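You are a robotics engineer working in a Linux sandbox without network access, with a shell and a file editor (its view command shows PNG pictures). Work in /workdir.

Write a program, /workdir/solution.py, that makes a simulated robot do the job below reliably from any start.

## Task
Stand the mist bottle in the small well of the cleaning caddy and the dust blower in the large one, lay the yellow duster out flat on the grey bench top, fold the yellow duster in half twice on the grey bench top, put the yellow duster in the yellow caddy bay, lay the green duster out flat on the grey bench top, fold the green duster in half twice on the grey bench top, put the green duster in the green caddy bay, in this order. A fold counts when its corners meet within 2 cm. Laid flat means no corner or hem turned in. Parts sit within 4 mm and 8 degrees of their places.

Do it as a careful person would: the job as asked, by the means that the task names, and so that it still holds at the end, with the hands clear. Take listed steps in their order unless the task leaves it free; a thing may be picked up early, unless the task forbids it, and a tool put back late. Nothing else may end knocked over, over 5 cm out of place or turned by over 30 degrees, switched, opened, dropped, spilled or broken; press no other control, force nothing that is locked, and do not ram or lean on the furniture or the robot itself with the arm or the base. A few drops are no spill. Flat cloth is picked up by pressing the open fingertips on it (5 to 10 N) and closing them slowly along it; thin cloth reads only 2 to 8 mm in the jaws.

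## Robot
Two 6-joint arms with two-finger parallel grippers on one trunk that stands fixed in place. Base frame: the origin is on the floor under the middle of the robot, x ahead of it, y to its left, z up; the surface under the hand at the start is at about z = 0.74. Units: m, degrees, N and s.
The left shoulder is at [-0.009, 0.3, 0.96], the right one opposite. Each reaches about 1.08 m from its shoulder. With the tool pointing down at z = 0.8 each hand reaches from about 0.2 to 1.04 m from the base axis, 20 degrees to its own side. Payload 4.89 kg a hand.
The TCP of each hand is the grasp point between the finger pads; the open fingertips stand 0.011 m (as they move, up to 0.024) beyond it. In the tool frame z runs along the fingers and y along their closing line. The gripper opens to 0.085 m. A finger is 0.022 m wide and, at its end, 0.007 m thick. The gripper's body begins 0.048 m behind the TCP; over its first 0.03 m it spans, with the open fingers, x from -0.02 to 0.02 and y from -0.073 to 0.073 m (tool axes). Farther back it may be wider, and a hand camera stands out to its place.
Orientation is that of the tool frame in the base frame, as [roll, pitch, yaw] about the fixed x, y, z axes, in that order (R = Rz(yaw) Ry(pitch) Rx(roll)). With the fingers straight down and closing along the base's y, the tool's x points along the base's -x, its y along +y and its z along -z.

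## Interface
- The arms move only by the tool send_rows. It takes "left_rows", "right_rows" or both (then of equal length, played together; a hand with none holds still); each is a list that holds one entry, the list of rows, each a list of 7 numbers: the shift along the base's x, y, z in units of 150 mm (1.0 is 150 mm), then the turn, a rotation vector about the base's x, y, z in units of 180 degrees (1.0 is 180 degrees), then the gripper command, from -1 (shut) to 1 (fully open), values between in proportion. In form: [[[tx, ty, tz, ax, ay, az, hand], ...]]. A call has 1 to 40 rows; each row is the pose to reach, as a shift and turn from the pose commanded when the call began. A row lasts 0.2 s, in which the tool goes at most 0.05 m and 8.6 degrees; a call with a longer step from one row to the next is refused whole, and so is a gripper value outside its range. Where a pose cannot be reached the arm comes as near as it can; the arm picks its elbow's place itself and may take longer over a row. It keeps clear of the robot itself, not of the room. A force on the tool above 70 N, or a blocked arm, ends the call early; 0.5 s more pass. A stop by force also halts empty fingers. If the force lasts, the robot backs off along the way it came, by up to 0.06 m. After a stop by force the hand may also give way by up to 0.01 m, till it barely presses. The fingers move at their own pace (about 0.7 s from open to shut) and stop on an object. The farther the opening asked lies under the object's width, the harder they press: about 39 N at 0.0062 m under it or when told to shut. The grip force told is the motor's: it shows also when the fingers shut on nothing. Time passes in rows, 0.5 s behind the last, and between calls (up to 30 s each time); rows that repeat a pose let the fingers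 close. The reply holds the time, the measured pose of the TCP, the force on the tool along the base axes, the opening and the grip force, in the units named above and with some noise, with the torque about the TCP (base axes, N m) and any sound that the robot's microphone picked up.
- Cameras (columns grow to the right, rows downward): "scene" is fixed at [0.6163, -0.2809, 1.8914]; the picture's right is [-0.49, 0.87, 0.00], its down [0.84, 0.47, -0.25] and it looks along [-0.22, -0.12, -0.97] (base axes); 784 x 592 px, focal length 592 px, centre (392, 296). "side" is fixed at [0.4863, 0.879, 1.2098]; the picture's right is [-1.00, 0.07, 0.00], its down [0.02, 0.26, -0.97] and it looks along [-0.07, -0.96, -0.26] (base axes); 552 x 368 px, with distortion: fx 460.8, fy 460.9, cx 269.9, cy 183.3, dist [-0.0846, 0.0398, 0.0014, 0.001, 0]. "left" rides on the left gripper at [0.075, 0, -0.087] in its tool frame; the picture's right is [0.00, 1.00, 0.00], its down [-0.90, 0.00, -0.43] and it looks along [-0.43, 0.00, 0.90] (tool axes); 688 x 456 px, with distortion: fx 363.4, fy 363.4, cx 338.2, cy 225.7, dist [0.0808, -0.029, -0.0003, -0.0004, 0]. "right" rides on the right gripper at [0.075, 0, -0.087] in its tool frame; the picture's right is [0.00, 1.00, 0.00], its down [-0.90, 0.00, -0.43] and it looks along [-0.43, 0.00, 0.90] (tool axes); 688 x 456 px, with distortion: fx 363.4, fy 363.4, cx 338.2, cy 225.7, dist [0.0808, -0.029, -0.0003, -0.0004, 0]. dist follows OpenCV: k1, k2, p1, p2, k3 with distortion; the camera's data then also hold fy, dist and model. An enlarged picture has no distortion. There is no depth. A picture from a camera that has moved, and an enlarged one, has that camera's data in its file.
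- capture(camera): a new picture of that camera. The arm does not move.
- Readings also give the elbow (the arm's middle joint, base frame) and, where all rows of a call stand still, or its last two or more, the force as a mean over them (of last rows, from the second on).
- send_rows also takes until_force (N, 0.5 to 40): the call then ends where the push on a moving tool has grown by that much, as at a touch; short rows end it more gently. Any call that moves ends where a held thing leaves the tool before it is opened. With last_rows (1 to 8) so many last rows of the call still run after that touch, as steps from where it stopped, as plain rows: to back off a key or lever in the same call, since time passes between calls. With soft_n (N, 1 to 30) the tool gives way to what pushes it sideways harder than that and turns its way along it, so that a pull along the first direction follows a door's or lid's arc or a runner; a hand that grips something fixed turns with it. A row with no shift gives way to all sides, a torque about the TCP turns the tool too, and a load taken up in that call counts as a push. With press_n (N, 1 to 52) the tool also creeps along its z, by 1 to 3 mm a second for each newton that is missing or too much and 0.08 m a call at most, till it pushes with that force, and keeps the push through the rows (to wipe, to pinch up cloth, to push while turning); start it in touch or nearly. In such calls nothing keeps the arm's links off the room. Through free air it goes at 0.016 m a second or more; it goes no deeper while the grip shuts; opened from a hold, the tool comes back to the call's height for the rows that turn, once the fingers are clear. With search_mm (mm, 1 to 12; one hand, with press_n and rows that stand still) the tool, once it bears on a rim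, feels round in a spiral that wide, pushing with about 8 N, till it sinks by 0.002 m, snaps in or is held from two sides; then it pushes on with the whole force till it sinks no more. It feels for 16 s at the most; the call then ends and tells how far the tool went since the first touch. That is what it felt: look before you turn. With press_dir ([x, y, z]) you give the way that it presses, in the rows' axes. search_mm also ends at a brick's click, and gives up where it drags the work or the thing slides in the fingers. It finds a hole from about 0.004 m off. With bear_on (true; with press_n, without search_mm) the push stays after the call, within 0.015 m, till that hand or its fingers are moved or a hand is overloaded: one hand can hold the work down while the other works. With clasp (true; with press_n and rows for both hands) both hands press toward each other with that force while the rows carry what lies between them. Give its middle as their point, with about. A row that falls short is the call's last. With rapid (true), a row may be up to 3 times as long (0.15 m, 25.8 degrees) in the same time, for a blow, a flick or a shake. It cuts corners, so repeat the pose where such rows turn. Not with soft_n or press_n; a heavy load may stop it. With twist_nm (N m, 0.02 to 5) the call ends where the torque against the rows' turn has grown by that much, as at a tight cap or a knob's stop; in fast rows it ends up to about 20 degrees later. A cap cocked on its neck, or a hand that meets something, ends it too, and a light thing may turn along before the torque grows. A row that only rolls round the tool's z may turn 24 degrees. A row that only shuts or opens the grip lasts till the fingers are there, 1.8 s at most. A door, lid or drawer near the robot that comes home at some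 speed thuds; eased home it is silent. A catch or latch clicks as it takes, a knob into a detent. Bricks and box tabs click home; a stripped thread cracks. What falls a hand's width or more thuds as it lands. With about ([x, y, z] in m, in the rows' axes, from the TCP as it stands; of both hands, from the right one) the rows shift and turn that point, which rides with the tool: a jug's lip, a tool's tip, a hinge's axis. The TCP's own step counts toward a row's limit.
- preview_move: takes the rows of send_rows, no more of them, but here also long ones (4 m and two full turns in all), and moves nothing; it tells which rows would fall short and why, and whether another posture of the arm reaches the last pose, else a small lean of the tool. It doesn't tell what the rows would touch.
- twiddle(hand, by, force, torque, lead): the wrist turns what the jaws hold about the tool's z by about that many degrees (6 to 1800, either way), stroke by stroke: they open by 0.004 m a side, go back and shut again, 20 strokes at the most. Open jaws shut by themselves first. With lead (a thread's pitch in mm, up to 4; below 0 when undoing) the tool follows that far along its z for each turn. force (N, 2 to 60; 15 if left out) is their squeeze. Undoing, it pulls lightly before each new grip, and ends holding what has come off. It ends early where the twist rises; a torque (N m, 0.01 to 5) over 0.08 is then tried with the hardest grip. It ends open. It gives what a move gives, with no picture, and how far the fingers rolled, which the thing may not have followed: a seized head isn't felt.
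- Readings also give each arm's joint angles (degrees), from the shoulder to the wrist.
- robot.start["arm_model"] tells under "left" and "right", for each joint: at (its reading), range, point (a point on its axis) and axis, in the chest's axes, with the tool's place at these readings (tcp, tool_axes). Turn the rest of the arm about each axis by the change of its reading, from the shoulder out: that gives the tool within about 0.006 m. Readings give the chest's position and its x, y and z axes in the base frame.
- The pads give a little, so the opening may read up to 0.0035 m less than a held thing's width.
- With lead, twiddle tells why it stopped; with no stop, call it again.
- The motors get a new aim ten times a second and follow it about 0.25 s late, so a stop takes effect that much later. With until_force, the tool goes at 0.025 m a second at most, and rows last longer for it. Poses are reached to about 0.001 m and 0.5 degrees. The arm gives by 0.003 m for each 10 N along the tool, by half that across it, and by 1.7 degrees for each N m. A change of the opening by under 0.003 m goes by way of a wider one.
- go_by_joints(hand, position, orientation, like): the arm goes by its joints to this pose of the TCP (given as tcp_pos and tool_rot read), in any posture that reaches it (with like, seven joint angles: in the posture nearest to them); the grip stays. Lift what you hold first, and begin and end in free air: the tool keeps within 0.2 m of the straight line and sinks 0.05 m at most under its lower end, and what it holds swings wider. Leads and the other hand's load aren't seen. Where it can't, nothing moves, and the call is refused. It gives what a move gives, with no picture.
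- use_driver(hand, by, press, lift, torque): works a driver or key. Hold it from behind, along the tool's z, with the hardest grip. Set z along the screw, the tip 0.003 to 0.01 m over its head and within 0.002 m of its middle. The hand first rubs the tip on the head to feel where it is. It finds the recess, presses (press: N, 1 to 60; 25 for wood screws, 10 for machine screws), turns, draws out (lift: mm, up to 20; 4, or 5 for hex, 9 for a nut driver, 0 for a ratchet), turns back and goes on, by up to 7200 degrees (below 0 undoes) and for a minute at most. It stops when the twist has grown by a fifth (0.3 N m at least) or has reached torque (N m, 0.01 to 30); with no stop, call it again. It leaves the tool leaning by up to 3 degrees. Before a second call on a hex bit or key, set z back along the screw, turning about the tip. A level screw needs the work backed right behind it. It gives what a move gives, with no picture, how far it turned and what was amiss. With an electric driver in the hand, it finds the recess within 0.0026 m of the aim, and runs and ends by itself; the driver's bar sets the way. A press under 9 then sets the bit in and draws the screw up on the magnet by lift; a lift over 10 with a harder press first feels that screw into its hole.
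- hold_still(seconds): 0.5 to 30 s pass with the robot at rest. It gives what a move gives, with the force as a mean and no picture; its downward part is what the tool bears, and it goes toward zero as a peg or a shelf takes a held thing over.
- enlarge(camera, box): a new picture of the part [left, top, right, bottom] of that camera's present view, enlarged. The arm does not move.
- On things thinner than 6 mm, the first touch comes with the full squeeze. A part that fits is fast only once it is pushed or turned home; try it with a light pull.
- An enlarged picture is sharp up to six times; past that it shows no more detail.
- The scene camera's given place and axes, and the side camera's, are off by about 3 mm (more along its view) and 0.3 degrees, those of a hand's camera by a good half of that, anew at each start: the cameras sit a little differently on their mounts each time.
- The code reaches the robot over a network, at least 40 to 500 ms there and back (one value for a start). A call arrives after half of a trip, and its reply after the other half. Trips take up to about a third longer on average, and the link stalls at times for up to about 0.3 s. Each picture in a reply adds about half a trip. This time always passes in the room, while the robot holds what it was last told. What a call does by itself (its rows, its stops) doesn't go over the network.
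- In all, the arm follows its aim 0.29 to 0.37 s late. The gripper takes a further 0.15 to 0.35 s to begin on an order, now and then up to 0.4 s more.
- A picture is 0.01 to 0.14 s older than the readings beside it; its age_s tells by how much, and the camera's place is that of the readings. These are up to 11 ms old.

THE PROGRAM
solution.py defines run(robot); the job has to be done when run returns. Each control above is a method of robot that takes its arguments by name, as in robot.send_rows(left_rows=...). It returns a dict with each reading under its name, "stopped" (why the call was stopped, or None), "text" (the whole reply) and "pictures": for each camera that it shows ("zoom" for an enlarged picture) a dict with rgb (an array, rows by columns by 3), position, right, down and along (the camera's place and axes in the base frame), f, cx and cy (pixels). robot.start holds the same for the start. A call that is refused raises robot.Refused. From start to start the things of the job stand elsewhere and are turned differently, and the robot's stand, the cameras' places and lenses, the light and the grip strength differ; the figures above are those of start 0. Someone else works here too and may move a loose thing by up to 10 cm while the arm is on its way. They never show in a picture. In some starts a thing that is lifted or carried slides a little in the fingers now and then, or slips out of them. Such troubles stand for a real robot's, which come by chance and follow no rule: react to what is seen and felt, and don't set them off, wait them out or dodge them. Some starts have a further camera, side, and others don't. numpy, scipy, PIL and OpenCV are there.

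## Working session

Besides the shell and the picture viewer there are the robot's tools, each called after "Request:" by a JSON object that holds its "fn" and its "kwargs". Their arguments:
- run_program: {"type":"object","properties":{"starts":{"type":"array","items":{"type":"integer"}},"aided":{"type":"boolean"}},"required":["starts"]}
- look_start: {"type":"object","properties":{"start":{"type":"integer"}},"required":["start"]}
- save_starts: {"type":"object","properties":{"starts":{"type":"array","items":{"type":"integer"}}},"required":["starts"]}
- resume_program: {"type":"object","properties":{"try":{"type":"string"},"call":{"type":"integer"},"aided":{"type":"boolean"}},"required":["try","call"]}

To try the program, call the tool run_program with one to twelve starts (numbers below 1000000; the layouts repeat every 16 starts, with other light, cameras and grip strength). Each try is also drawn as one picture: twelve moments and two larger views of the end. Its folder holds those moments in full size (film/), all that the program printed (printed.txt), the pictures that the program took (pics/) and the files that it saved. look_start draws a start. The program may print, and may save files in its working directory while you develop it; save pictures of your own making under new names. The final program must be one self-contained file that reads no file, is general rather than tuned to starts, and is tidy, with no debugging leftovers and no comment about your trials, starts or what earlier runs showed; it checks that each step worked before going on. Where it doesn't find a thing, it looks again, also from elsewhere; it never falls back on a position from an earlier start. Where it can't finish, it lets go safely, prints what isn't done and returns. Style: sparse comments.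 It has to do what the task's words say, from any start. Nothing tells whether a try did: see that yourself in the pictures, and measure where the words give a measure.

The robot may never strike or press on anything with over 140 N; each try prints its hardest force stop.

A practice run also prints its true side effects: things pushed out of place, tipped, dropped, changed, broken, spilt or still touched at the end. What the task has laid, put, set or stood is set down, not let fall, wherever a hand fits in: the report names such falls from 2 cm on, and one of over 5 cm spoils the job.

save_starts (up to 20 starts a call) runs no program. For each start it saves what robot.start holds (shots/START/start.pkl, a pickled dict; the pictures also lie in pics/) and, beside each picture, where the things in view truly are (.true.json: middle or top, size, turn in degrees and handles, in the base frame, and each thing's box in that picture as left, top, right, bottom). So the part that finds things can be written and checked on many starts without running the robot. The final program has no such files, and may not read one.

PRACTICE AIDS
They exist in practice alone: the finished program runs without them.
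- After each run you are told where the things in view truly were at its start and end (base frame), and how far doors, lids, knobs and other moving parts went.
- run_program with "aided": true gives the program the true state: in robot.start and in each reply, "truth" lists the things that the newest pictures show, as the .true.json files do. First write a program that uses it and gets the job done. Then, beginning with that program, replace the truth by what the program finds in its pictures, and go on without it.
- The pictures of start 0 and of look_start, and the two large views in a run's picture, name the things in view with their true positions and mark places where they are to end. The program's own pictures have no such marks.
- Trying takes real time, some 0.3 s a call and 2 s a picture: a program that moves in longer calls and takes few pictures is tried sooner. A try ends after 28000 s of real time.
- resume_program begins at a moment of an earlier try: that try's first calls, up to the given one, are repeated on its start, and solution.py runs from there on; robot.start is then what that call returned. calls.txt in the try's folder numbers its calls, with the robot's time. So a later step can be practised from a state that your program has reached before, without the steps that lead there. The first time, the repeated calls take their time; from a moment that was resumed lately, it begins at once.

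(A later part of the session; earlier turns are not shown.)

```bash
cd /workdir; cat dev/lib.py; cat dev/job.py; cat dev/dbg.py
```

```text
import functools
import itertools
from collections import namedtuple

import numpy as np
import cv2
from scipy import ndimage
from scipy.optimize import minimize
from scipy.spatial.transform import Rotation as Rot

TOP = 0.74
FELT = TOP + 0.0025
SIDE = {'left': 1.0, 'right': -1.0}
OTHER = {'left': 'right', 'right': 'left'}
UP = np.array([0.0, 0.0, 1.0])
XY = np.array([1.0, 1.0, 0.0])
SHUT = -1.0
SHOULDER = np.array([0.06, -0.42, 0.96])


def vec(*a):
    return np.array(a, float)


def at(p, z):
    return vec(p[0], p[1], z)


def norm(v):
    return float(np.linalg.norm(v))


def unit(v):
    return np.asarray(v, float) / max(norm(v), 1e-9)


def cross(a, b):
    return vec(a[1] * b[2] - a[2] * b[1], a[2] * b[0] - a[0] * b[2], a[0] * b[1] - a[1] * b[0])


def heading(d):
    return float(np.degrees(np.arctan2(d[1], d[0])))


def way(deg):
    return vec(np.cos(np.radians(deg)), np.sin(np.radians(deg)), 0)


def wrap(deg, period=360.0):
    return (deg + period / 2) % period - period / 2


def turn(axis, deg):
    return cv2.Rodrigues(unit(axis) * np.radians(deg))[0]


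def degrees(R):
    return float(np.degrees(np.arccos(np.clip((np.trace(R) - 1) / 2, -1, 1))))


def ramp(x, zero, one):
    return np.clip((x - zero) / (one - zero), 0, 1)


def righting(axis):
    """The shortest turn that stands this axis upright."""
    return turn(cross(axis, UP) + vec(1e-9, 0, 0), np.degrees(np.arccos(np.clip(axis[2], -1, 1))))


def down(yaw=0.0, lean=0.0, toward=None):
    """Tool pointing down, its fingertips leaning toward a heading (by default away from its camera)."""
    R = turn(UP, yaw) @ np.diag([-1.0, 1.0, -1.0])
    return turn(way((yaw if toward is None else toward) - 90), lean) @ R


def jaw(opening):
    return float(np.clip(opening / 0.0425 - 1, -1, 1))


def tip(opening):
    """How far the fingertips stand beyond the TCP."""
    return 0.024 - 0.057 * (1 - np.sqrt(1 - (opening / 0.114 - 0.105) ** 2))


def wrist(hand, p, R):
    """The wrist's three joints from the tool back, the distance from the shoulder, and the last joint's angle."""
    m = vec(1, -SIDE[hand], 1)
    z, x = R[:, 2] * m, R[:, 0] * m
    c = (p - 0.242 * R[:, 2]) * m - SHOULDER
    pan = np.arctan2(c[1], c[0]) - np.arcsin(min(1, 0.134 / np.hypot(c[0], c[1])))
    across = vec(-np.sin(pan), np.cos(pan), 0)
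    w = unit(cross(z, across))
    joints = np.array([c, c - 0.1 * w, c - 0.1 * w - 0.134 * across])
    return (joints + SHOULDER) * m, norm(joints[2]), np.degrees(np.arctan2(cross(-w, x) @ z, -w @ x))


def stretch(hand, p, R):
    return wrist(hand, p, R)[1:]


def placed(balls, p, R):
    return np.c_[p + balls[:, :3] @ R.T, balls[:, 3]]


def gripper(p, R, opening=0.0):
    """Balls (x, y, z, radius) that stand for a gripper with its camera."""
    w, end = opening / 2, tip(opening)
    finger = [(-0.005, w + 0.004, end - 0.006, 0.008), (0.005, w + 0.004, end - 0.006, 0.008), (0, w + 0.004, end - 0.018, 0.012),
              (0, w + 0.008, end - 0.038, 0.015), (0, 0.017 + 0.85 * w, -0.045, 0.018), (0, 0.049 + 0.2 * w, -0.073, 0.017)]
    rest = [(0, 0, -0.07, 0.028), (0.08, 0, -0.1, 0.028), (-0.043, 0, -0.093, 0.026)]
    rest += [(0, 0, z, 0.045) for z in (-0.105, -0.14, -0.18, -0.22, -0.26)]
    return placed(np.array(finger + [(x, -y, z, r) for x, y, z, r in finger] + rest), p, R)


def body(hand, p, R, opening=0.0):
    """Balls that stand for a gripper and its arm."""
    joints, span, _ = wrist(hand, p, R)
    shoulder = SHOULDER * vec(1, -SIDE[hand], 1)
    u = unit(joints[2] - shoulder)
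    bend = np.sqrt(max(0.0, 0.409 ** 2 - (span / 2) ** 2))
    chain = [*joints, (joints[2] + shoulder) / 2 + bend * unit(UP - u[2] * u)]
    links = np.vstack([np.linspace(a, b, n, endpoint=False) for a, b, n in zip(chain, chain[1:], (2, 3, 7))])
    aside = 1.45 * (joints[1] - joints[2])
    upper = np.linspace(chain[3] + aside, shoulder + aside, 4)[:3]
    links = np.vstack([links, joints[1] + 0.2 * (joints[1] - joints[0]), chain[3], chain[3] + aside / 2, upper])
    return np.vstack([gripper(p, R, opening), np.c_[links, np.full(len(links), 0.058)]])


def gap(a, b):
    return float((np.linalg.norm(a[:, None, :3] - b[None, :, :3], axis=2) - a[:, None, 3] - b[None, :, 3]).min())


def block(middle, size, yaw, top, rounding=0.0):
    return [middle[0], middle[1], size[0] / 2, size[1] / 2, *way(yaw)[:2], top, rounding]


def frame(middle, size, yaw, top, thick):
    """The four walls of an open box."""
    return [block(at(middle, 0) + way(yaw + 90 * k) * (size[k % 2] - thick) / 2, (thick, size[1 - k % 2]), yaw + 90 * k, top)
            for k in range(4)]


def outside(a, b):
    """The signed distance from a corner, given those from its two faces."""
    return np.hypot(np.maximum(a, 0), np.maximum(b, 0)) + np.minimum(np.maximum(a, b), 0)


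class Room(dict):
    """Named lists of upright blocks that the arms keep clear of."""

    def gaps(self, balls, without=()):
        x, y, long, wide, c, s, top, rounding = np.array([b for k, v in self.items() if k not in without for b in v]).T
        dx, dy = balls[:, :1] - x, balls[:, 1:2] - y
        level = outside(np.abs(dx * c + dy * s) - long, np.abs(dy * c - dx * s) - wide) - rounding
        return outside(level, balls[:, 2:3] - top).min(1) - balls[:, 3]

    def gap(self, balls):
        return float(self.gaps(balls).min())


def outward(hand, p):
    return heading(p[:2] - vec(0.06, 0.42 * SIDE[hand]))


def reaching(hand, p, R, limit=0.8):
    """R, leaned away from the shoulder as far as it takes to reach p."""
    axis = way(outward(hand, p) - 90)
    for lean in range(0, 62, 2):
        S = turn(axis, lean) @ R
        if stretch(hand, p, S)[0] < limit:
            break
    return S


def touching(p, R, opening, z=FELT):
    """The TCP's place when the fingertips stand on height z round p."""
    return at(p, z + 0.011 * abs(R[2, 0])) - R[:, 2] * tip(opening)


class Picture:
    def __init__(self, data):
        self.data = data
        self.rgb = data['rgb']
        self.pos = np.array(data['position'], float)
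        self.axes = np.array([data['right'], data['down'], data['along']], float)
        self.f = vec(data['f'], data.get('fy', data['f']))
        self.centre = vec(data['cx'], data['cy'])
        self.dist = np.array(data.get('dist', np.zeros(5)), float)
        self.K = np.array([[self.f[0], 0, self.centre[0]], [0, self.f[1], self.centre[1]], [0, 0, 1]])

    def project(self, points):
        q = (np.asarray(points) - self.pos) @ self.axes.T
        n = np.clip(q[..., :2] / np.maximum(q[..., 2:], 1e-3), -1.4, 1.4)
        if self.dist.any():
            k1, k2, p1, p2, _ = self.dist
            x, y = n[..., 0], n[..., 1]
            r2 = x * x + y * y
            k = 1 + k1 * r2 + k2 * r2 * r2
            n = np.stack([x * k + 2 * p1 * x * y + p2 * (r2 + 2 * x * x),
                          y * k + p1 * (r2 + 2 * y * y) + 2 * p2 * x * y], -1)
        return n * self.f + self.centre

    def ray(self, uv):
        uv = np.asarray(uv, float)
        n = cv2.undistortPoints(uv.reshape(-1, 1, 2), self.K, self.dist).reshape(-1, 2)
        return (np.c_[n, np.ones(len(n))] @ self.axes).reshape(uv.shape[:-1] + (3,))

    def onto(self, uv, z):
        d = self.ray(uv)
        return self.pos + d * ((z - self.pos[2]) / d[..., 2])[..., None]

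    def warp(self, rays, size):
        """The picture seen along rays @ (column, row, 1); black where it does not reach."""
        H = np.linalg.inv(self.axes @ rays)
        maps = cv2.initUndistortRectifyMap(self.K, self.dist, H, np.eye(3), size, cv2.CV_32FC1)
        x, y, z = (a * np.arange(size[0]) + b * np.arange(size[1])[:, None] + c for a, b, c in self.axes @ rays)
        return cv2.remap(self.rgb, *maps, cv2.INTER_LINEAR) * (np.maximum(np.abs(x), np.abs(y)) < 1.3 * z)[..., None]

    def flat(self, grid, z):
        """The picture laid on a level raster at height z."""
        return self.warp(np.c_[(0, -grid.res, 0), (-grid.res, 0, 0), at(grid.high, z) - self.pos], grid.shape[::-1])

    def balanced(self):
        """The picture with its light greys made neutral and of one brightness."""
        pixels = self.rgb[::4, ::4].reshape(-1, 3).astype(np.float32)
        grey = pixels[np.ptp(pixels, axis=1) < 0.27 * pixels.max(1)]
        light = grey[grey.sum(1) >= np.percentile(grey.sum(1), 70)] if len(grey) else pixels + 1
        return Picture({**self.data, 'rgb': np.clip(self.rgb * (170 / np.median(light, 0)), 0, 255).astype(np.uint8)})

    def toward(self, point, half, n):
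        """An n by n picture, from the same place, of what lies within half of the point."""
        along = unit(point - self.pos)
        right = unit(cross(self.axes[1], along))
        view = Picture(dict(rgb=None, position=self.pos, right=right, down=cross(along, right), along=along,
                            f=n / 2 * norm(point - self.pos) / half, cx=n / 2, cy=n / 2))
        view.rgb = self.warp(view.axes.T @ np.array([[1, 0, -n / 2], [0, 1, -n / 2], [0, 0, view.f[0]]]), (n, n))
        return view


class Grid:
    """A level raster seen from above: rows run toward -x, columns toward -y."""

    def __init__(self, low, high, res):
        self.res, self.high = res, vec(high[0], high[1])
        self.shape = tuple(np.ceil((self.high - np.asarray(low)[:2]) / res).astype(int))

    def points(self, z):
        r, c = np.indices(self.shape, np.float32)
        return np.stack([self.high[0] - r * self.res, self.high[1] - c * self.res, np.full_like(r, z)], -1)

    def cell(self, p):
        """Column and row."""
        return ((self.high - np.asarray(p)[..., :2]) / self.res)[..., ::-1]

    def place(self, cell):
        return self.high - np.asarray(cell, float)[..., ::-1] * self.res


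def blur(image, sigma):
    return cv2.GaussianBlur(image, (0, 0), sigma)


def disc(radius):
    return cv2.getStructuringElement(cv2.MORPH_ELLIPSE, (2 * int(radius) + 1,) * 2)


def largest(mask):
    n, labels, stats, _ = cv2.connectedComponentsWithStats(mask.astype(np.uint8))
    return labels == 1 + np.argmax(stats[1:, 4]) if n > 1 else mask.astype(bool)


HUES = {'yellow': (15, 34, 120), 'green': (46, 82, 70), 'blue': (99, 116, 85), 'red': (170, 10, 110)}


def coloured(rgb, colour):
    low, high, least = HUES[colour]
    h, s, v = cv2.split(cv2.cvtColor(rgb, cv2.COLOR_RGB2HSV))
    return ((h.astype(int) - low) % 180 <= (high - low) % 180) & (s > least) & (v > 20)


def shade(rgb):
    return np.log(cv2.cvtColor(rgb, cv2.COLOR_RGB2GRAY).astype(np.float32) + 4)


def grain(rgb):
    """The fine texture along the rows, at an even contrast."""
    g = blur(shade(rgb), 0.7)
    g -= cv2.GaussianBlur(g, (21, 1), 2.5)
    return g / (np.sqrt(blur(g * g, 2.5)) + 0.002)


class Relief:
    """A duster's outline and heights over the bench, from two pictures taken side by side."""

    def __init__(self, a, b, grid, colour, tallest, hidden):
        self.grid = grid
        first, second = a.flat(grid, TOP), b.flat(grid, TOP)
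        tinted = coloured(first, colour) & ~hidden
        self.patches = cv2.morphologyEx(tinted.astype(np.uint8), cv2.MORPH_OPEN, disc(0.004 / grid.res)) > 0
        seen = tinted & (cv2.dilate(largest(self.patches).astype(np.uint8), disc(0.004 / grid.res)) > 0)
        A, B = grain(first), grain(second)
        base, above = a.pos[1] - b.pos[1], a.pos[2] - TOP
        shifts = np.arange(-3, abs(base) * tallest / (above - tallest) / grid.res + 1).astype(int)
        power = blur(A * A, 4), blur(B * B, 4)
        score = []
        for s in shifts * int(np.sign(base)):
            score.append(blur(A * np.roll(B, s, 1), 4) / np.sqrt(power[0] * np.roll(power[1], s, 1) + 1e-6))
        score = np.array(score)
        k = np.clip(score.argmax(0), 1, len(shifts) - 2)
        lo, mid, hi = (np.take_along_axis(score, (k + i)[None], 0)[0] for i in (-1, 0, 1))
        shift = (shifts[k] + np.clip((lo - hi) / np.minimum(2 * (lo + hi - 2 * mid), -1e-6), -1, 1)) * grid.res
        height = cv2.medianBlur((above * shift / (abs(base) + shift)).astype(np.float32), 5)
        sure = (cv2.erode(seen.astype(np.uint8), np.ones((11, 1))) > 0) & (mid > 0.4)
        if sure.any():
            height = height[tuple(ndimage.distance_transform_edt(~sure, return_distances=False, return_indices=True))]
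            height += 0.003 - np.clip(np.percentile(height[sure], 1), -0.005, 0.003)
        self.rgb, self.mask, self.height, self.sure = first, seen, height, sure
        grey = shade(first)
        self.lines = (blur(grey, 4) - blur(grey, 1.5)) * cv2.erode(seen.astype(np.uint8), disc(6))
        self.eye = a.pos

    def seen(self, image, points):
        cell = self.grid.cell(points)
        return ndimage.map_coordinates(image, [cell[..., 1], cell[..., 0]], order=1, mode='nearest')

    def behind(self, points):
        """Where the cloth above these points of the bench shows in the raster."""
        shown = points
        for _ in range(3):
            height = self.seen(self.height, shown)[..., None]
            shown = points + (points - self.eye) * XY * height / (self.eye[2] - TOP - height)
        return shown

    def at(self, points):
        return self.seen(self.height, self.behind(points))

    def covers(self, points):
        return self.seen(self.mask.astype(np.float32), self.behind(points))


class Outline:
    """A relief's rim in steps of 2 mm, anticlockwise from above, with its bends and how thick it is."""
    STEP = 0.002

    def __init__(self, relief):
        self.relief = relief
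        res = relief.grid.res
        rim = max(cv2.findContours(relief.mask.astype(np.uint8), cv2.RETR_EXTERNAL, cv2.CHAIN_APPROX_NONE)[0], key=len)
        rim = ndimage.gaussian_filter1d(rim[:, 0].astype(float), 1.5, axis=0, mode='wrap')
        s = np.r_[0, np.cumsum(np.linalg.norm(np.roll(rim, -1, 0) - rim, axis=1))] * res
        t = np.arange(0, s[-1], self.STEP)
        self.cells = np.stack([np.interp(t, s, np.r_[rim[:, k], rim[0, k]]) for k in (0, 1)], 1)
        flat = np.c_[relief.grid.place(self.cells), np.full(len(t), TOP)]
        self.n = len(t)
        along = np.roll(flat, -4, 0) - np.roll(flat, 4, 0)
        self.inward = np.cross(UP, along / np.linalg.norm(along, axis=1, keepdims=True))
        depths = np.arange(0.003, 0.031, 0.002)
        self.profile = relief.seen(relief.height, flat[:, None] + self.inward[:, None] * depths[:, None])
        edge = ndimage.median_filter(self.profile[:, 0], 11, mode='wrap')
        self.xy = (flat + (relief.eye - flat) * (edge / (relief.eye[2] - TOP))[:, None]) * XY
        self.thick = ndimage.median_filter(self.profile[:, :6].max(1), 5, mode='wrap')
        self.bend = self.turning(self.xy, 8)
        self.keenness = np.min([self.turning(flat, k) for k in (3, 7, 12)], axis=0)

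    @staticmethod
    def turning(xy, k):
        a, b = xy - np.roll(xy, k, 0), np.roll(xy, -k, 0) - xy
        return np.degrees(np.arctan2(np.cross(a, b)[:, 2], (a * b).sum(1)))

    def peaks(self, least=45):
        return np.flatnonzero((self.bend > least) & (self.bend == ndimage.maximum_filter1d(self.bend, 15, mode='wrap')))

    def part(self, i, n, sense=1):
        return (i + sense * np.arange(n)) % self.n


class Arms:
    def __init__(self, robot):
        self.robot, self.now = robot, robot.start
        self.grip = {h: SHUT if self.now[h + '_finger_force'] > 5 else jaw(self.width(h)) for h in SIDE}
        shown = robot.start['pictures']
        self.mount = {h: (Picture(shown[h]), self.pos(h), self.rot(h)) for h in SIDE if h in shown}

    def pos(self, hand):
        return np.array(self.now[hand + '_tcp_pos'])

    def rot(self, hand):
        return Rot.from_euler('xyz', self.now[hand + '_tool_rot'], degrees=True).as_matrix()

    def width(self, hand):
        return self.now[hand + '_grip_width']

    def force(self, hand):
        return np.array(self.now.get(hand + '_mean force', self.now[hand + '_force']))

    def note(self, reply):
        if 'left_tcp_pos' in reply:
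            self.now = reply
        return reply

    def play(self, poses, **options):
        """Send one row for each (place, orientation, grip) of each hand; tell why it stopped, if it did."""
        base = {h: (self.pos(h), self.rot(h)) for h in poses}
        for i in range(0, len(next(iter(poses.values()))), 40):
            rows = {}
            for h, all_poses in poses.items():
                part, (p0, R0) = all_poses[i:i + 40], base[h]
                rows[h + '_rows'] = [[[*map(float, (p - p0) / 0.15),
                                       *map(float, Rot.from_matrix(R @ R0.T).as_rotvec() / np.pi), float(g)]
                                      for p, R, g in part]]
                base[h], self.grip[h] = part[-1][:2], part[-1][2]
            try:
                stopped = self.note(self.robot.send_rows(**rows, **options))['stopped']
            except self.robot.Refused as refusal:
                stopped = str(refusal)
                print('REFUSED', stopped)  #D
            if stopped:
                return stopped
        return None

    def pose(self, hand):
        return self.pos(hand), self.rot(hand), self.grip[hand]

    def rows(self, ways, speed=0.23, start=None):
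        """Row by row through each hand's waypoints (place, orientation, grip); None or no entry keeps a value."""
        now = {h: start[h] if start else self.pose(h) for h in ways}
        poses = {h: [] for h in ways}
        for k in range(max(map(len, ways.values()))):
            if not any(k < len(points) and points[k] for points in ways.values()):
                continue
            goal, spin, n = {}, {}, 1
            for h, points in ways.items():
                asked = (*points[k], None, None, None)[:3] if k < len(points) else (None,) * 3
                goal[h] = tuple(old if new is None else new for new, old in zip(asked, now[h]))
                spin[h] = Rot.from_matrix(goal[h][1] @ now[h][1].T).as_rotvec()
                n = max(n, norm(goal[h][0] - now[h][0]) / (0.2 * speed), np.degrees(norm(spin[h])) / 8)
            for h in ways:
                (p, R, g), (q, _, e) = now[h], goal[h]
                for f in np.linspace(0, 1, int(np.ceil(n)) + 1)[1:]:
                    poses[h].append((p + f * (q - p), cv2.Rodrigues(f * spin[h])[0] @ R, g + f * (e - g)))
            now = goal
        return poses

    def move(self, ways, speed=0.23, hold=0, **options):
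        return self.play({h: rows + rows[-1:] * hold for h, rows in self.rows(ways, speed).items()}, **options)

    def see(self, camera):
        picture = Picture(self.note(self.robot.capture(camera=camera))['pictures'][camera])
        if camera in SIDE:
            self.mount[camera] = picture, self.pos(camera), self.rot(camera)
        return picture

    def expect(self, hand, pose=None):
        """The hand's camera as it now stands, or would at a pose, without taking a picture."""
        if hand not in self.mount:
            self.see(hand)
        old, p, R = self.mount[hand]
        q, S = (pose or self.pose(hand))[:2]
        view = Picture(old.data)
        view.pos, view.axes = q + S @ R.T @ (old.pos - p), old.axes @ R @ S.T
        return view

    def zoom(self, hand, points):
        """An enlarged picture that holds these points."""
        view = self.expect(hand)
        size = vec(*view.rgb.shape[1::-1])
        uv = np.clip(view.project(points), 0, size)
        half = size * np.clip(max(np.ptp(uv, axis=0) / size), 1 / 6, 1) / 2
        middle = np.clip((uv.min(0) + uv.max(0)) / 2, half, size - half)
        box = [int(round(x)) for x in (*(middle - half), *(middle + half))]
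        return Picture(self.note(self.robot.enlarge(camera=hand, box=box))['pictures']['zoom'])
from seat import *  #D
from cloth import *  #D


class Job(Seating, Laundry):
    def steps(self):
        """What is to be done, in order; each step tells whether it worked."""
        for part in PARTS:
            yield f'standing the {part.name} in its well', functools.partial(self.seat, part)
        for colour in BAYS:
            yield f'laying out, folding and stowing the {colour} duster', functools.partial(self.launder, colour)
        for part in PARTS:
            yield f'the last check of the {part.name}', functools.partial(self.seat, part)

    def withdraw(self):
        self.let_go()
        self.a.move(self.route({h: self.rest(h) for h in SIDE})[1])


@guarded  #D
def run(robot):
    job = Job(Arms(robot))
    steps = list(job.steps())
    try:
        while steps:
            log('STEP', steps[0][0].split()[-2 if 'duster' in steps[0][0] else -1 if 'last' in steps[0][0] else 3])  #D
            if not steps[0][1]():
                break
            steps.pop(0)
    finally:
        job.withdraw()
        log('END', len(steps))  #D
        for name, _ in steps:
            print('Not done:', name)
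import sys,os,re,time,json,pickle
sys.path.insert(0,'/workdir/dev')
from lib import *
import lib
_f=None; T0=time.time(); CALLS=[0]; NOW=[0.0]
def start_no():
    m=re.search(r'start(\d+)',os.getcwd()); return int(m.group(1)) if m else 0
def fmt(x):
    if isinstance(x,np.ndarray): return np.array2string(x,precision=3,suppress_small=True,separator=',').replace(' ','').replace('\n','')
    if isinstance(x,(float,np.floating)): return f'{x:.4g}'
    if isinstance(x,(list,tuple)): return '('+' '.join(map(fmt,x))+')'
    if isinstance(x,dict): return '{'+' '.join(f'{k}:{fmt(v)}' for k,v in x.items())+'}'
    return str(x)
def log(*a):
    global _f
    if _f is None: _f=open('log.txt','a')
    print(f'[{NOW[0]:.0f}|{time.time()-T0:.0f}|c{CALLS[0]}]',*map(fmt,a),file=_f,flush=True)
KNOWN=('stops so far','time_s','left_','right_','chest','left joints allow','right joints allow')
TRUTH=[None]
def note(self,r):
    CALLS[0]+=1
    if 'truth' in r: TRUTH[0]=r['truth']
    if 'left_tcp_pos' in r:
        self.now=r; NOW[0]=r['time_s']
        for l in r['text'].split('\n'):
            if not l.startswith(KNOWN) and 'as much as was asked' not in l and l.strip(): log('   note:',l[:200])
    return r
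lib.Arms.note=note
def thing(name,truth=None):
    return next((t for t in (truth or TRUTH[0] or []) if t['name']==name),None)
def state(a,h):
    r=a.now; return f"{h} {r[h+'_tcp_pos']} {r[h+'_tool_rot']} F{r.get(h+'_mean force',r[h+'_force'])} w={r[h+'_grip_width']} ff={r[h+'_finger_force']}"
def save(name,rgb): cv2.imwrite(name,rgb[...,::-1])
def load(f):
    d=json.load(open(f[:-4]+'.json')); d['rgb']=cv2.imread(f)[...,::-1].copy(); return Picture(d)
def draw(r,marks=(),top=0.03,ticks=True):
    col=cv2.applyColorMap(np.clip(r.height/top*255,0,255).astype(np.uint8),cv2.COLORMAP_TURBO)[...,::-1].copy()
    col[~r.sure]=col[~r.sure]//2; col[~r.mask]=0
    im=r.rgb.copy(); g=r.grid
    if ticks:
        for x in np.arange(0,1.2,0.05):
            for y in np.arange(-1,1,0.05):
                u=g.cell(vec(x,y)).astype(int); cv2.circle(im,tuple(map(int,u)),1,(255,0,0),-1)
                if abs(x)<1e-6: cv2.putText(im,f'{y:.2f}',(int(u[0])-14,12),0,0.35,(255,0,0))
                if abs(y)<1e-6: cv2.putText(im,f'{x:.2f}',(2,int(u[1])+4),0,0.35,(255,0,0))
    for m in marks:
        if m[0]=='o': cv2.circle(im,tuple(map(int,g.cell(m[1]))),5,m[2],1)
        if m[0]=='l': cv2.line(im,tuple(map(int,g.cell(m[1]))),tuple(map(int,g.cell(m[2]))),m[3],2)
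        if m[0]=='t': cv2.putText(im,m[2],tuple(map(int,g.cell(m[1]))),0,0.7,(0,0,255),2)
        if m[0]=='T': cv2.putText(im,m[2],tuple(map(int,g.cell(m[1]))),0,0.9,(0,0,255),2)
    return np.hstack([im,col])

def guarded(f):
    def run(robot):
        try: f(robot)
        except Exception:
            import traceback
            log('CRASH',traceback.format_exc())
            if os.environ.get('FAKE'): raise
            print('crash, see log')
    return run

def peeker(robot,a):
    n=[0]
    def peek(points=None):
        cam='side' if 'side' in robot.start['pictures'] else 'scene'
        pic=Picture(robot.start['pictures'][cam]); c=at(a.pos('right')+vec(0,0.04,0),0.84) if points is None else points
        uv=pic.project(c); H,W=pic.rgb.shape[:2]; w=0.22*pic.f[0]/norm(c-pic.pos); h=w*H/W
        m=np.clip(uv,[w,h],[W-w,H-h]); box=[int(x) for x in (m[0]-w,m[1]-h,m[0]+w,m[1]+h)]
        n[0]+=1; save(f'P{n[0]:02d}.png',a.note(robot.enlarge(camera=cam,box=box))['pictures']['zoom']['rgb'])
    return peek


def true_pose(part):
    t=thing(part.name)
    return t and ('TRUE',np.array(t['centre']),t.get('tilt'))
SHOTS=[0]
def shot(shape,pictures,pose):
    out=[]
    for s in shape.sightings(pictures,pose):
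        s.marks(shape,pose); im=s.view.rgb.copy(); c=s.canvas
        im[(c!=np.roll(c,1,0))|(c!=np.roll(c,1,1))]=(255,0,255); out.append(im)
    SHOTS[0]+=1; save(f'S{SHOTS[0]:02d}.png',np.hstack(out))
```

```bash
cd /workdir; sed -n 300,492p dev/cloth.py
```

```text
    def watch_caddy(self):
        """Find the caddy anew from right above it."""
        self.travel({'right': [(at(self.caddy.p + vec(-0.04, -0.03, 0), 1.135), down(), 1.0)], 'left': self.rest('left')}, hold=2)
        self.check_caddy([self.a.see('right').balanced()])

    def look(self, colour):
        return self.survey(colour, (self.near - 0.03, self.mid - 0.29), (self.wall + 0.02, self.mid + 0.29))

    def mark(self, v, text, plan=None):  #D
        marks = [('l', v.xy[k], v.xy[k] - v.inward[k] * 0.004, (0, 255, 0)) for k in range(0, v.n, 3) if v.thick[k] < 0.007]  #D
        marks += [('t', v.xy[i], f'{q:.1f}') for i, q in v.corners.items() if q > 0.1]  #D
        marks += [('l', s.middle - s.inner * 0.02, s.middle + s.inner * 0.02, (255, 0, 255) if h == 'left' else (0, 255, 255)) for h, s in (plan or {}).items()]  #D
        save(self.name + '.png', draw(v.relief, marks + [('T', v.relief.grid.high - vec(0.035, 0.02), text)]))  #D

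    def fetch(self, colour, opening, force):
        """Find a duster, take it by an outlying part, away from the other one, and trail it on the strip."""
        self.take_stock()
        place = self.heaps[colour]
        if place is None:
            raise Mishap('the duster is out of sight')
        v = self.survey(colour, place[:2] - 0.17, place[:2] + 0.17, 0.09)
        grid = v.relief.grid
        other = coloured(v.relief.rgb, 'green' if colour == 'yellow' else 'yellow').astype(np.uint8)
        apart = (ndimage.distance_transform_edt(cv2.morphologyEx(other, cv2.MORPH_OPEN, disc(4)) == 0) * grid.res
                 if other.sum() > 500 else np.ones(grid.shape))
        spots = []
        for i, depth in itertools.product(range(0, v.n, 8), (0.03, 0.05)):
            u = v.inward[i]
            p = v.xy[i] + u * depth
            off = 1 - v.relief.covers(p + np.outer(np.linspace(-0.6, 0.6, 9), u * opening)).mean()
            crowded = max(0, 0.08 - v.relief.seen(apart, v.relief.behind(p[None]))[0])
            spots.append(Spot(p, u, 3 * off + 25 * crowded - 8 * norm(p - v.middle) + 0.2 * self.chance.random(), 0))
        spots.sort(key=lambda spot: spot.cost)
        for _, plan in itertools.chain.from_iterable(self.plans([spots[i:i + 30]], opening, TOP + 0.012) for i in range(0, len(spots), 30)):
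            (hand, stance), = plan.items()
            z = TOP + max(0.012, v.relief.at(stance.middle[None])[0] - 0.02)
            if self.route(self.above(plan, opening, z))[0] > 0:
                self.mark(v, 'fetch', plan)  #D
                self.pinch(plan, opening, z, force)
                self.carry({hand: self.held(hand, at(stance.middle, TOP + 0.47), stance.R)}, speed=0.15, hold=2)
                log('lifted', state(self.a, hand))  #D
                self.astray = False
                return self.trail(hand, opening, -SIDE[hand], 0.47)
        raise Mishap('no hold within reach')

    def trail(self, hand, opening, s, height=0.32):
        """Hang what one hand holds and draw it out along the strip, toward the left or (s < 0) the right."""
        a = self.a
        R, here = a.rot(hand), self.tips(hand)
        x = self.near + 0.16
        top = vec(x, self.mid - 0.27 * s, TOP + max(0.37, height - 0.04))
        half = SIDE[hand] * (stretch(hand, a.pos(hand), R)[1] - stretch(hand, a.pos(hand), down())[1]) / 2
        apex = here + (top - here) * vec(1, 1, 0) * min(0.4, 0.1 / norm((top - here)[:2]))
        log('trail', hand, s)  #D
        self.carry(*[{hand: self.held(hand, q, S)} for q, S in (
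            (at(here, max(here[2], TOP + 0.07)), R), (at(apex, TOP + height), down(half)), (top, down()),
            (vec(x, self.mid + 0.07 * s, TOP + 0.05), down()), (vec(x, self.mid + 0.18 * s, FELT + 0.004), down()))])
        if abs(a.rot(hand)[2, 1]) < 0.04:
            self.unpinch({hand: vec(0, -s, 0)}, opening)
        else:
            a.move({hand: [(None, None, jaw(opening))]})

    def abreast(self, plan, centre, d, spin, rest=0):
        """Poses that hold the pinches d apart across the bench, once turned by spin less rest."""
        return {h: self.held(h, centre + way(90 - rest) * SIDE[h] * d / 2, turn(UP, spin - rest) @ s.R) for h, s in plan.items()}

    def lifting(self, plan, opening):
        """The turn, the distance between the pinches and the steps that hang the cloth between both hands."""
        left, right = (at(plan[h].middle + plan[h].inner * opening / 2, FELT) for h in SIDE)
        spin, d, centre = wrap(90 - heading(left - right)), norm(left - right), (left + right) / 2
        top = vec(self.near + 0.1, self.mid, TOP + 0.33)
        steps = [self.abreast(plan, centre + UP * 0.04, d, spin, spin)]
        steps += [self.abreast(plan, centre + (top - centre) * vec(f, f, min(1, 1.5 * f)), d, spin, spin * (1 - f))
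                  for f in (0.25, 0.5, 0.75, 1)]
        return spin, top, steps

    def choose(self, v, opening, widest):
        """The best two-handed hold that the arms can take and lift: (plan, whether it is laid away from the robot)."""
        best = None
        options = [(promise + 0.12 * self.chance.random(), i, j) for promise, i, j in v.pairs(widest)]
        for promise, i, j in sorted(options, reverse=True)[:6]:
            if best and promise < best[0]:
                break
            out, tried = cross(unit(v.xy[j] - v.xy[i]), UP), 0
            for cost, plan in self.plans([v.spots(i, opening), v.spots(j, opening)], opening):
                spin = wrap(90 - heading(plan['left'].middle - plan['right'].middle))
                if abs(spin) > 115 or not all(-150 < 20 + SIDE[h] * (wrap(s.yaw) + spin) < 160 for h, s in plan.items()):
                    continue
                away = (turn(UP, spin) @ out)[0] > 0
                worth = promise - 0.15 * cost - abs(spin) / 1500
                tried += 1
                if tried > 12:
                    break
                if best and worth < best[0]:
                    continue
                steps = self.lifting(plan, opening)[2]
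                if (self.clearance({h: [s[h] for s in steps] for h in SIDE}, steps[0]) > 0
                        and self.route(self.above(plan, opening))[0] > 0):
                    best = worth, plan, away
            log('option', promise, v.xy[i][:2], v.xy[j][:2], tried, best and best[0])  #D
        return best and best[1:]

    def spread(self, plan, away, opening, flip):
        """Hang what both hands hold, draw it taut, swing it out and lay it down with the held side leading."""
        a = self.a
        spin, top, steps = self.lifting(plan, opening)
        self.carry(*steps, speed=0.2)
        if (a.force('right') - a.force('left'))[1] < 4:
            a.move({h: [pose] for h, pose in self.abreast(plan, top, 0.38, spin).items()}, speed=0.025, until_force=2.5)
        d, pull = norm(self.tips('left') - self.tips('right')), (a.force('right') - a.force('left'))[1] / 2
        log('taut', d, 'pull', pull, 'spin', spin, 'away', away, a.width('left'), a.width('right'))  #D
        self.check(SIDE)
        d -= 0.003 + max(pull, 0) * 0.001
        inner = {h: turn(UP, spin) @ s.inner for h, s in plan.items()}
        foot = 0.022 + opening * max(abs(u[0]) for u in inner.values())
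        if away != flip:
            ahead, start, back, end = 1, self.near + 0.23, self.near - 0.01, self.wall - 0.025 - foot
        else:
            ahead, start, back, end = -1, self.near + 0.05, self.wall - 0.06, self.near + 0.012 + foot
        while self.room.gap(np.vstack([body(h, p, R) for h, (p, R, _) in self.abreast(plan, vec(back, self.mid, TOP + 0.28), d, spin).items()])) < 0.01 and back > self.near:
            back -= 0.005
        steps = [self.abreast(plan, vec(x, self.mid, TOP + z), d, spin)
                 for x, z in ((start, 0.31), (back, 0.285), (end - 0.03 * ahead, 0.04), (end + 0.008 * ahead, 0.03), (end, 0.012))]
        level = {h: self.level(h, vec(end, self.mid + SIDE[h] * (d / 2 - 0.006), FELT + 0.003), s.yaw + spin, s.lean) for h, s in plan.items()}
        opened = {h: (p - inner[h] * (opening / 2 + 0.006), R, jaw(opening)) for h, (p, R, _) in level.items()}
        neat = (not flip and max(abs(R[2, 1]) for _, R, _ in level.values()) < 0.04
                and self.clearance({h: [level[h], opened[h]] for h in SIDE}, steps[-2]) > 0)
        self.carry(steps[0], speed=0.15)
        self.carry(*steps[1:4], speed=0.55, rapid=True)
        self.carry(level if neat else steps[4], speed=0.08)
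        log('laid', neat, state(a, 'left'), state(a, 'right'))  #D
        if neat:
            self.unpinch(inner, opening, 0.006)
        else:
            a.move({h: [(None, None, jaw(0.025))] for h in SIDE})
        return d

    def shake_out(self, v, widest, flip, opening, force):
        """Spread the cloth from two holds no wider apart than given, or else trail it from one; tell the width."""
        choice = self.choose(v, opening, widest)
        if choice:
            self.mark(v, 'spread', choice[0])  #D
            self.pinch(choice[0], opening, force=force)
            return self.spread(*choice, opening, flip)
        holds = v.holds()
        for i in sorted(holds, key=lambda i: -holds[i] - 3 * norm(v.xy[i] - v.middle) - 0.3 * self.chance.random()):
            for _, plan in itertools.islice(self.plans([v.spots(i, opening)], opening), 6):
                (hand, stance), = plan.items()
                if self.route(self.above(plan, opening))[0] > 0:
                    self.mark(v, 'trail', plan)  #D
                    self.pinch(plan, opening, force=force)
                    self.trail(hand, opening, -np.sign(stance.R[:, 1] @ stance.inner))
                    return 0.0
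        raise Mishap('no hold within reach')

    def stroke(self, v, places, slides, force):
        """Press shut fingertips on one or two places and slide them, or hold fast with no slide; tell whether the arms could."""
        a = self.a
        spots = [[Spot(p, way(heading(u) + x), 0.1 * (x != 0)) for x in (0, 45, -45, 90)] for p, u in zip(places, slides)]
        for _, plan in itertools.islice(self.plans(spots, 0.0), 20):
            above = self.above(plan, 0.0)
            slide = {h: slides[int(norm(s.middle - places[0]) > 1e-6)] for h, s in plan.items()}
            start = {h: (*above[h][-1][:2], SHUT) for h in SIDE}
            if self.clearance({h: [(start[h][0] + slide[h] - UP * 0.005,)] for h in plan}, start) > 0 and self.route(above)[0] > 0:
                self.mark(v, 'stroke', plan)  #D
                self.travel(above)
                moving = [h for h in plan if slide[h].any()]
                for h in set(plan) - set(moving):
                    self.press([h], 3 * force, press_dir=[0, 0, -1], bear_on=True)
                self.press(moving, force, press_dir=[0, 0, -1])
                a.move({h: [(a.pos(h) + slide[h],)] for h in moving}, speed=0.025, press_n=force, press_dir=[0, 0, -1])
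                log('drawn' if len(moving) == 2 else 'brush' if len(plan) == 2 else 'bare', slides, *[state(a, h) for h in plan])  #D
                a.move({h: [(a.pos(h) + UP * 0.025,)] for h in plan})
                return True
        log('cannot draw')  #D
        return False

    def draw_out(self, v, pair):
        """Slide two corners to where those of a flat duster would lie."""
        ends = np.array([v.tips[k] + unit(v.square.mean(0) - v.square[k]) * (0.016 if v.keen[k] > KEEN else 0.035) for k in pair])
        apart = unit(ends[1] - ends[0])
        slides = v.square[pair,] - v.tips[pair,]
        slides += np.outer((-0.5, 0.5), apart) * (v.slack(*pair) + 0.006) - np.outer(slides @ apart, apart)
        x = (v.tips[pair,] + slides)[:, 0]
        slides[:, 0] += max(0, self.near + 0.02 - x.min()) - max(0, x.max() - self.wall + 0.03)
        return self.stroke(v, ends, slides, 4)

    def smooth(self, v):
        for first in sorted(itertools.combinations(range(4), 2), key=lambda pair: -v.slack(*pair))[:3]:
            if self.draw_out(v, first):
                rest = tuple(k for k in range(4) if k not in first)
                if v.slack(*rest) > 0.012:
```

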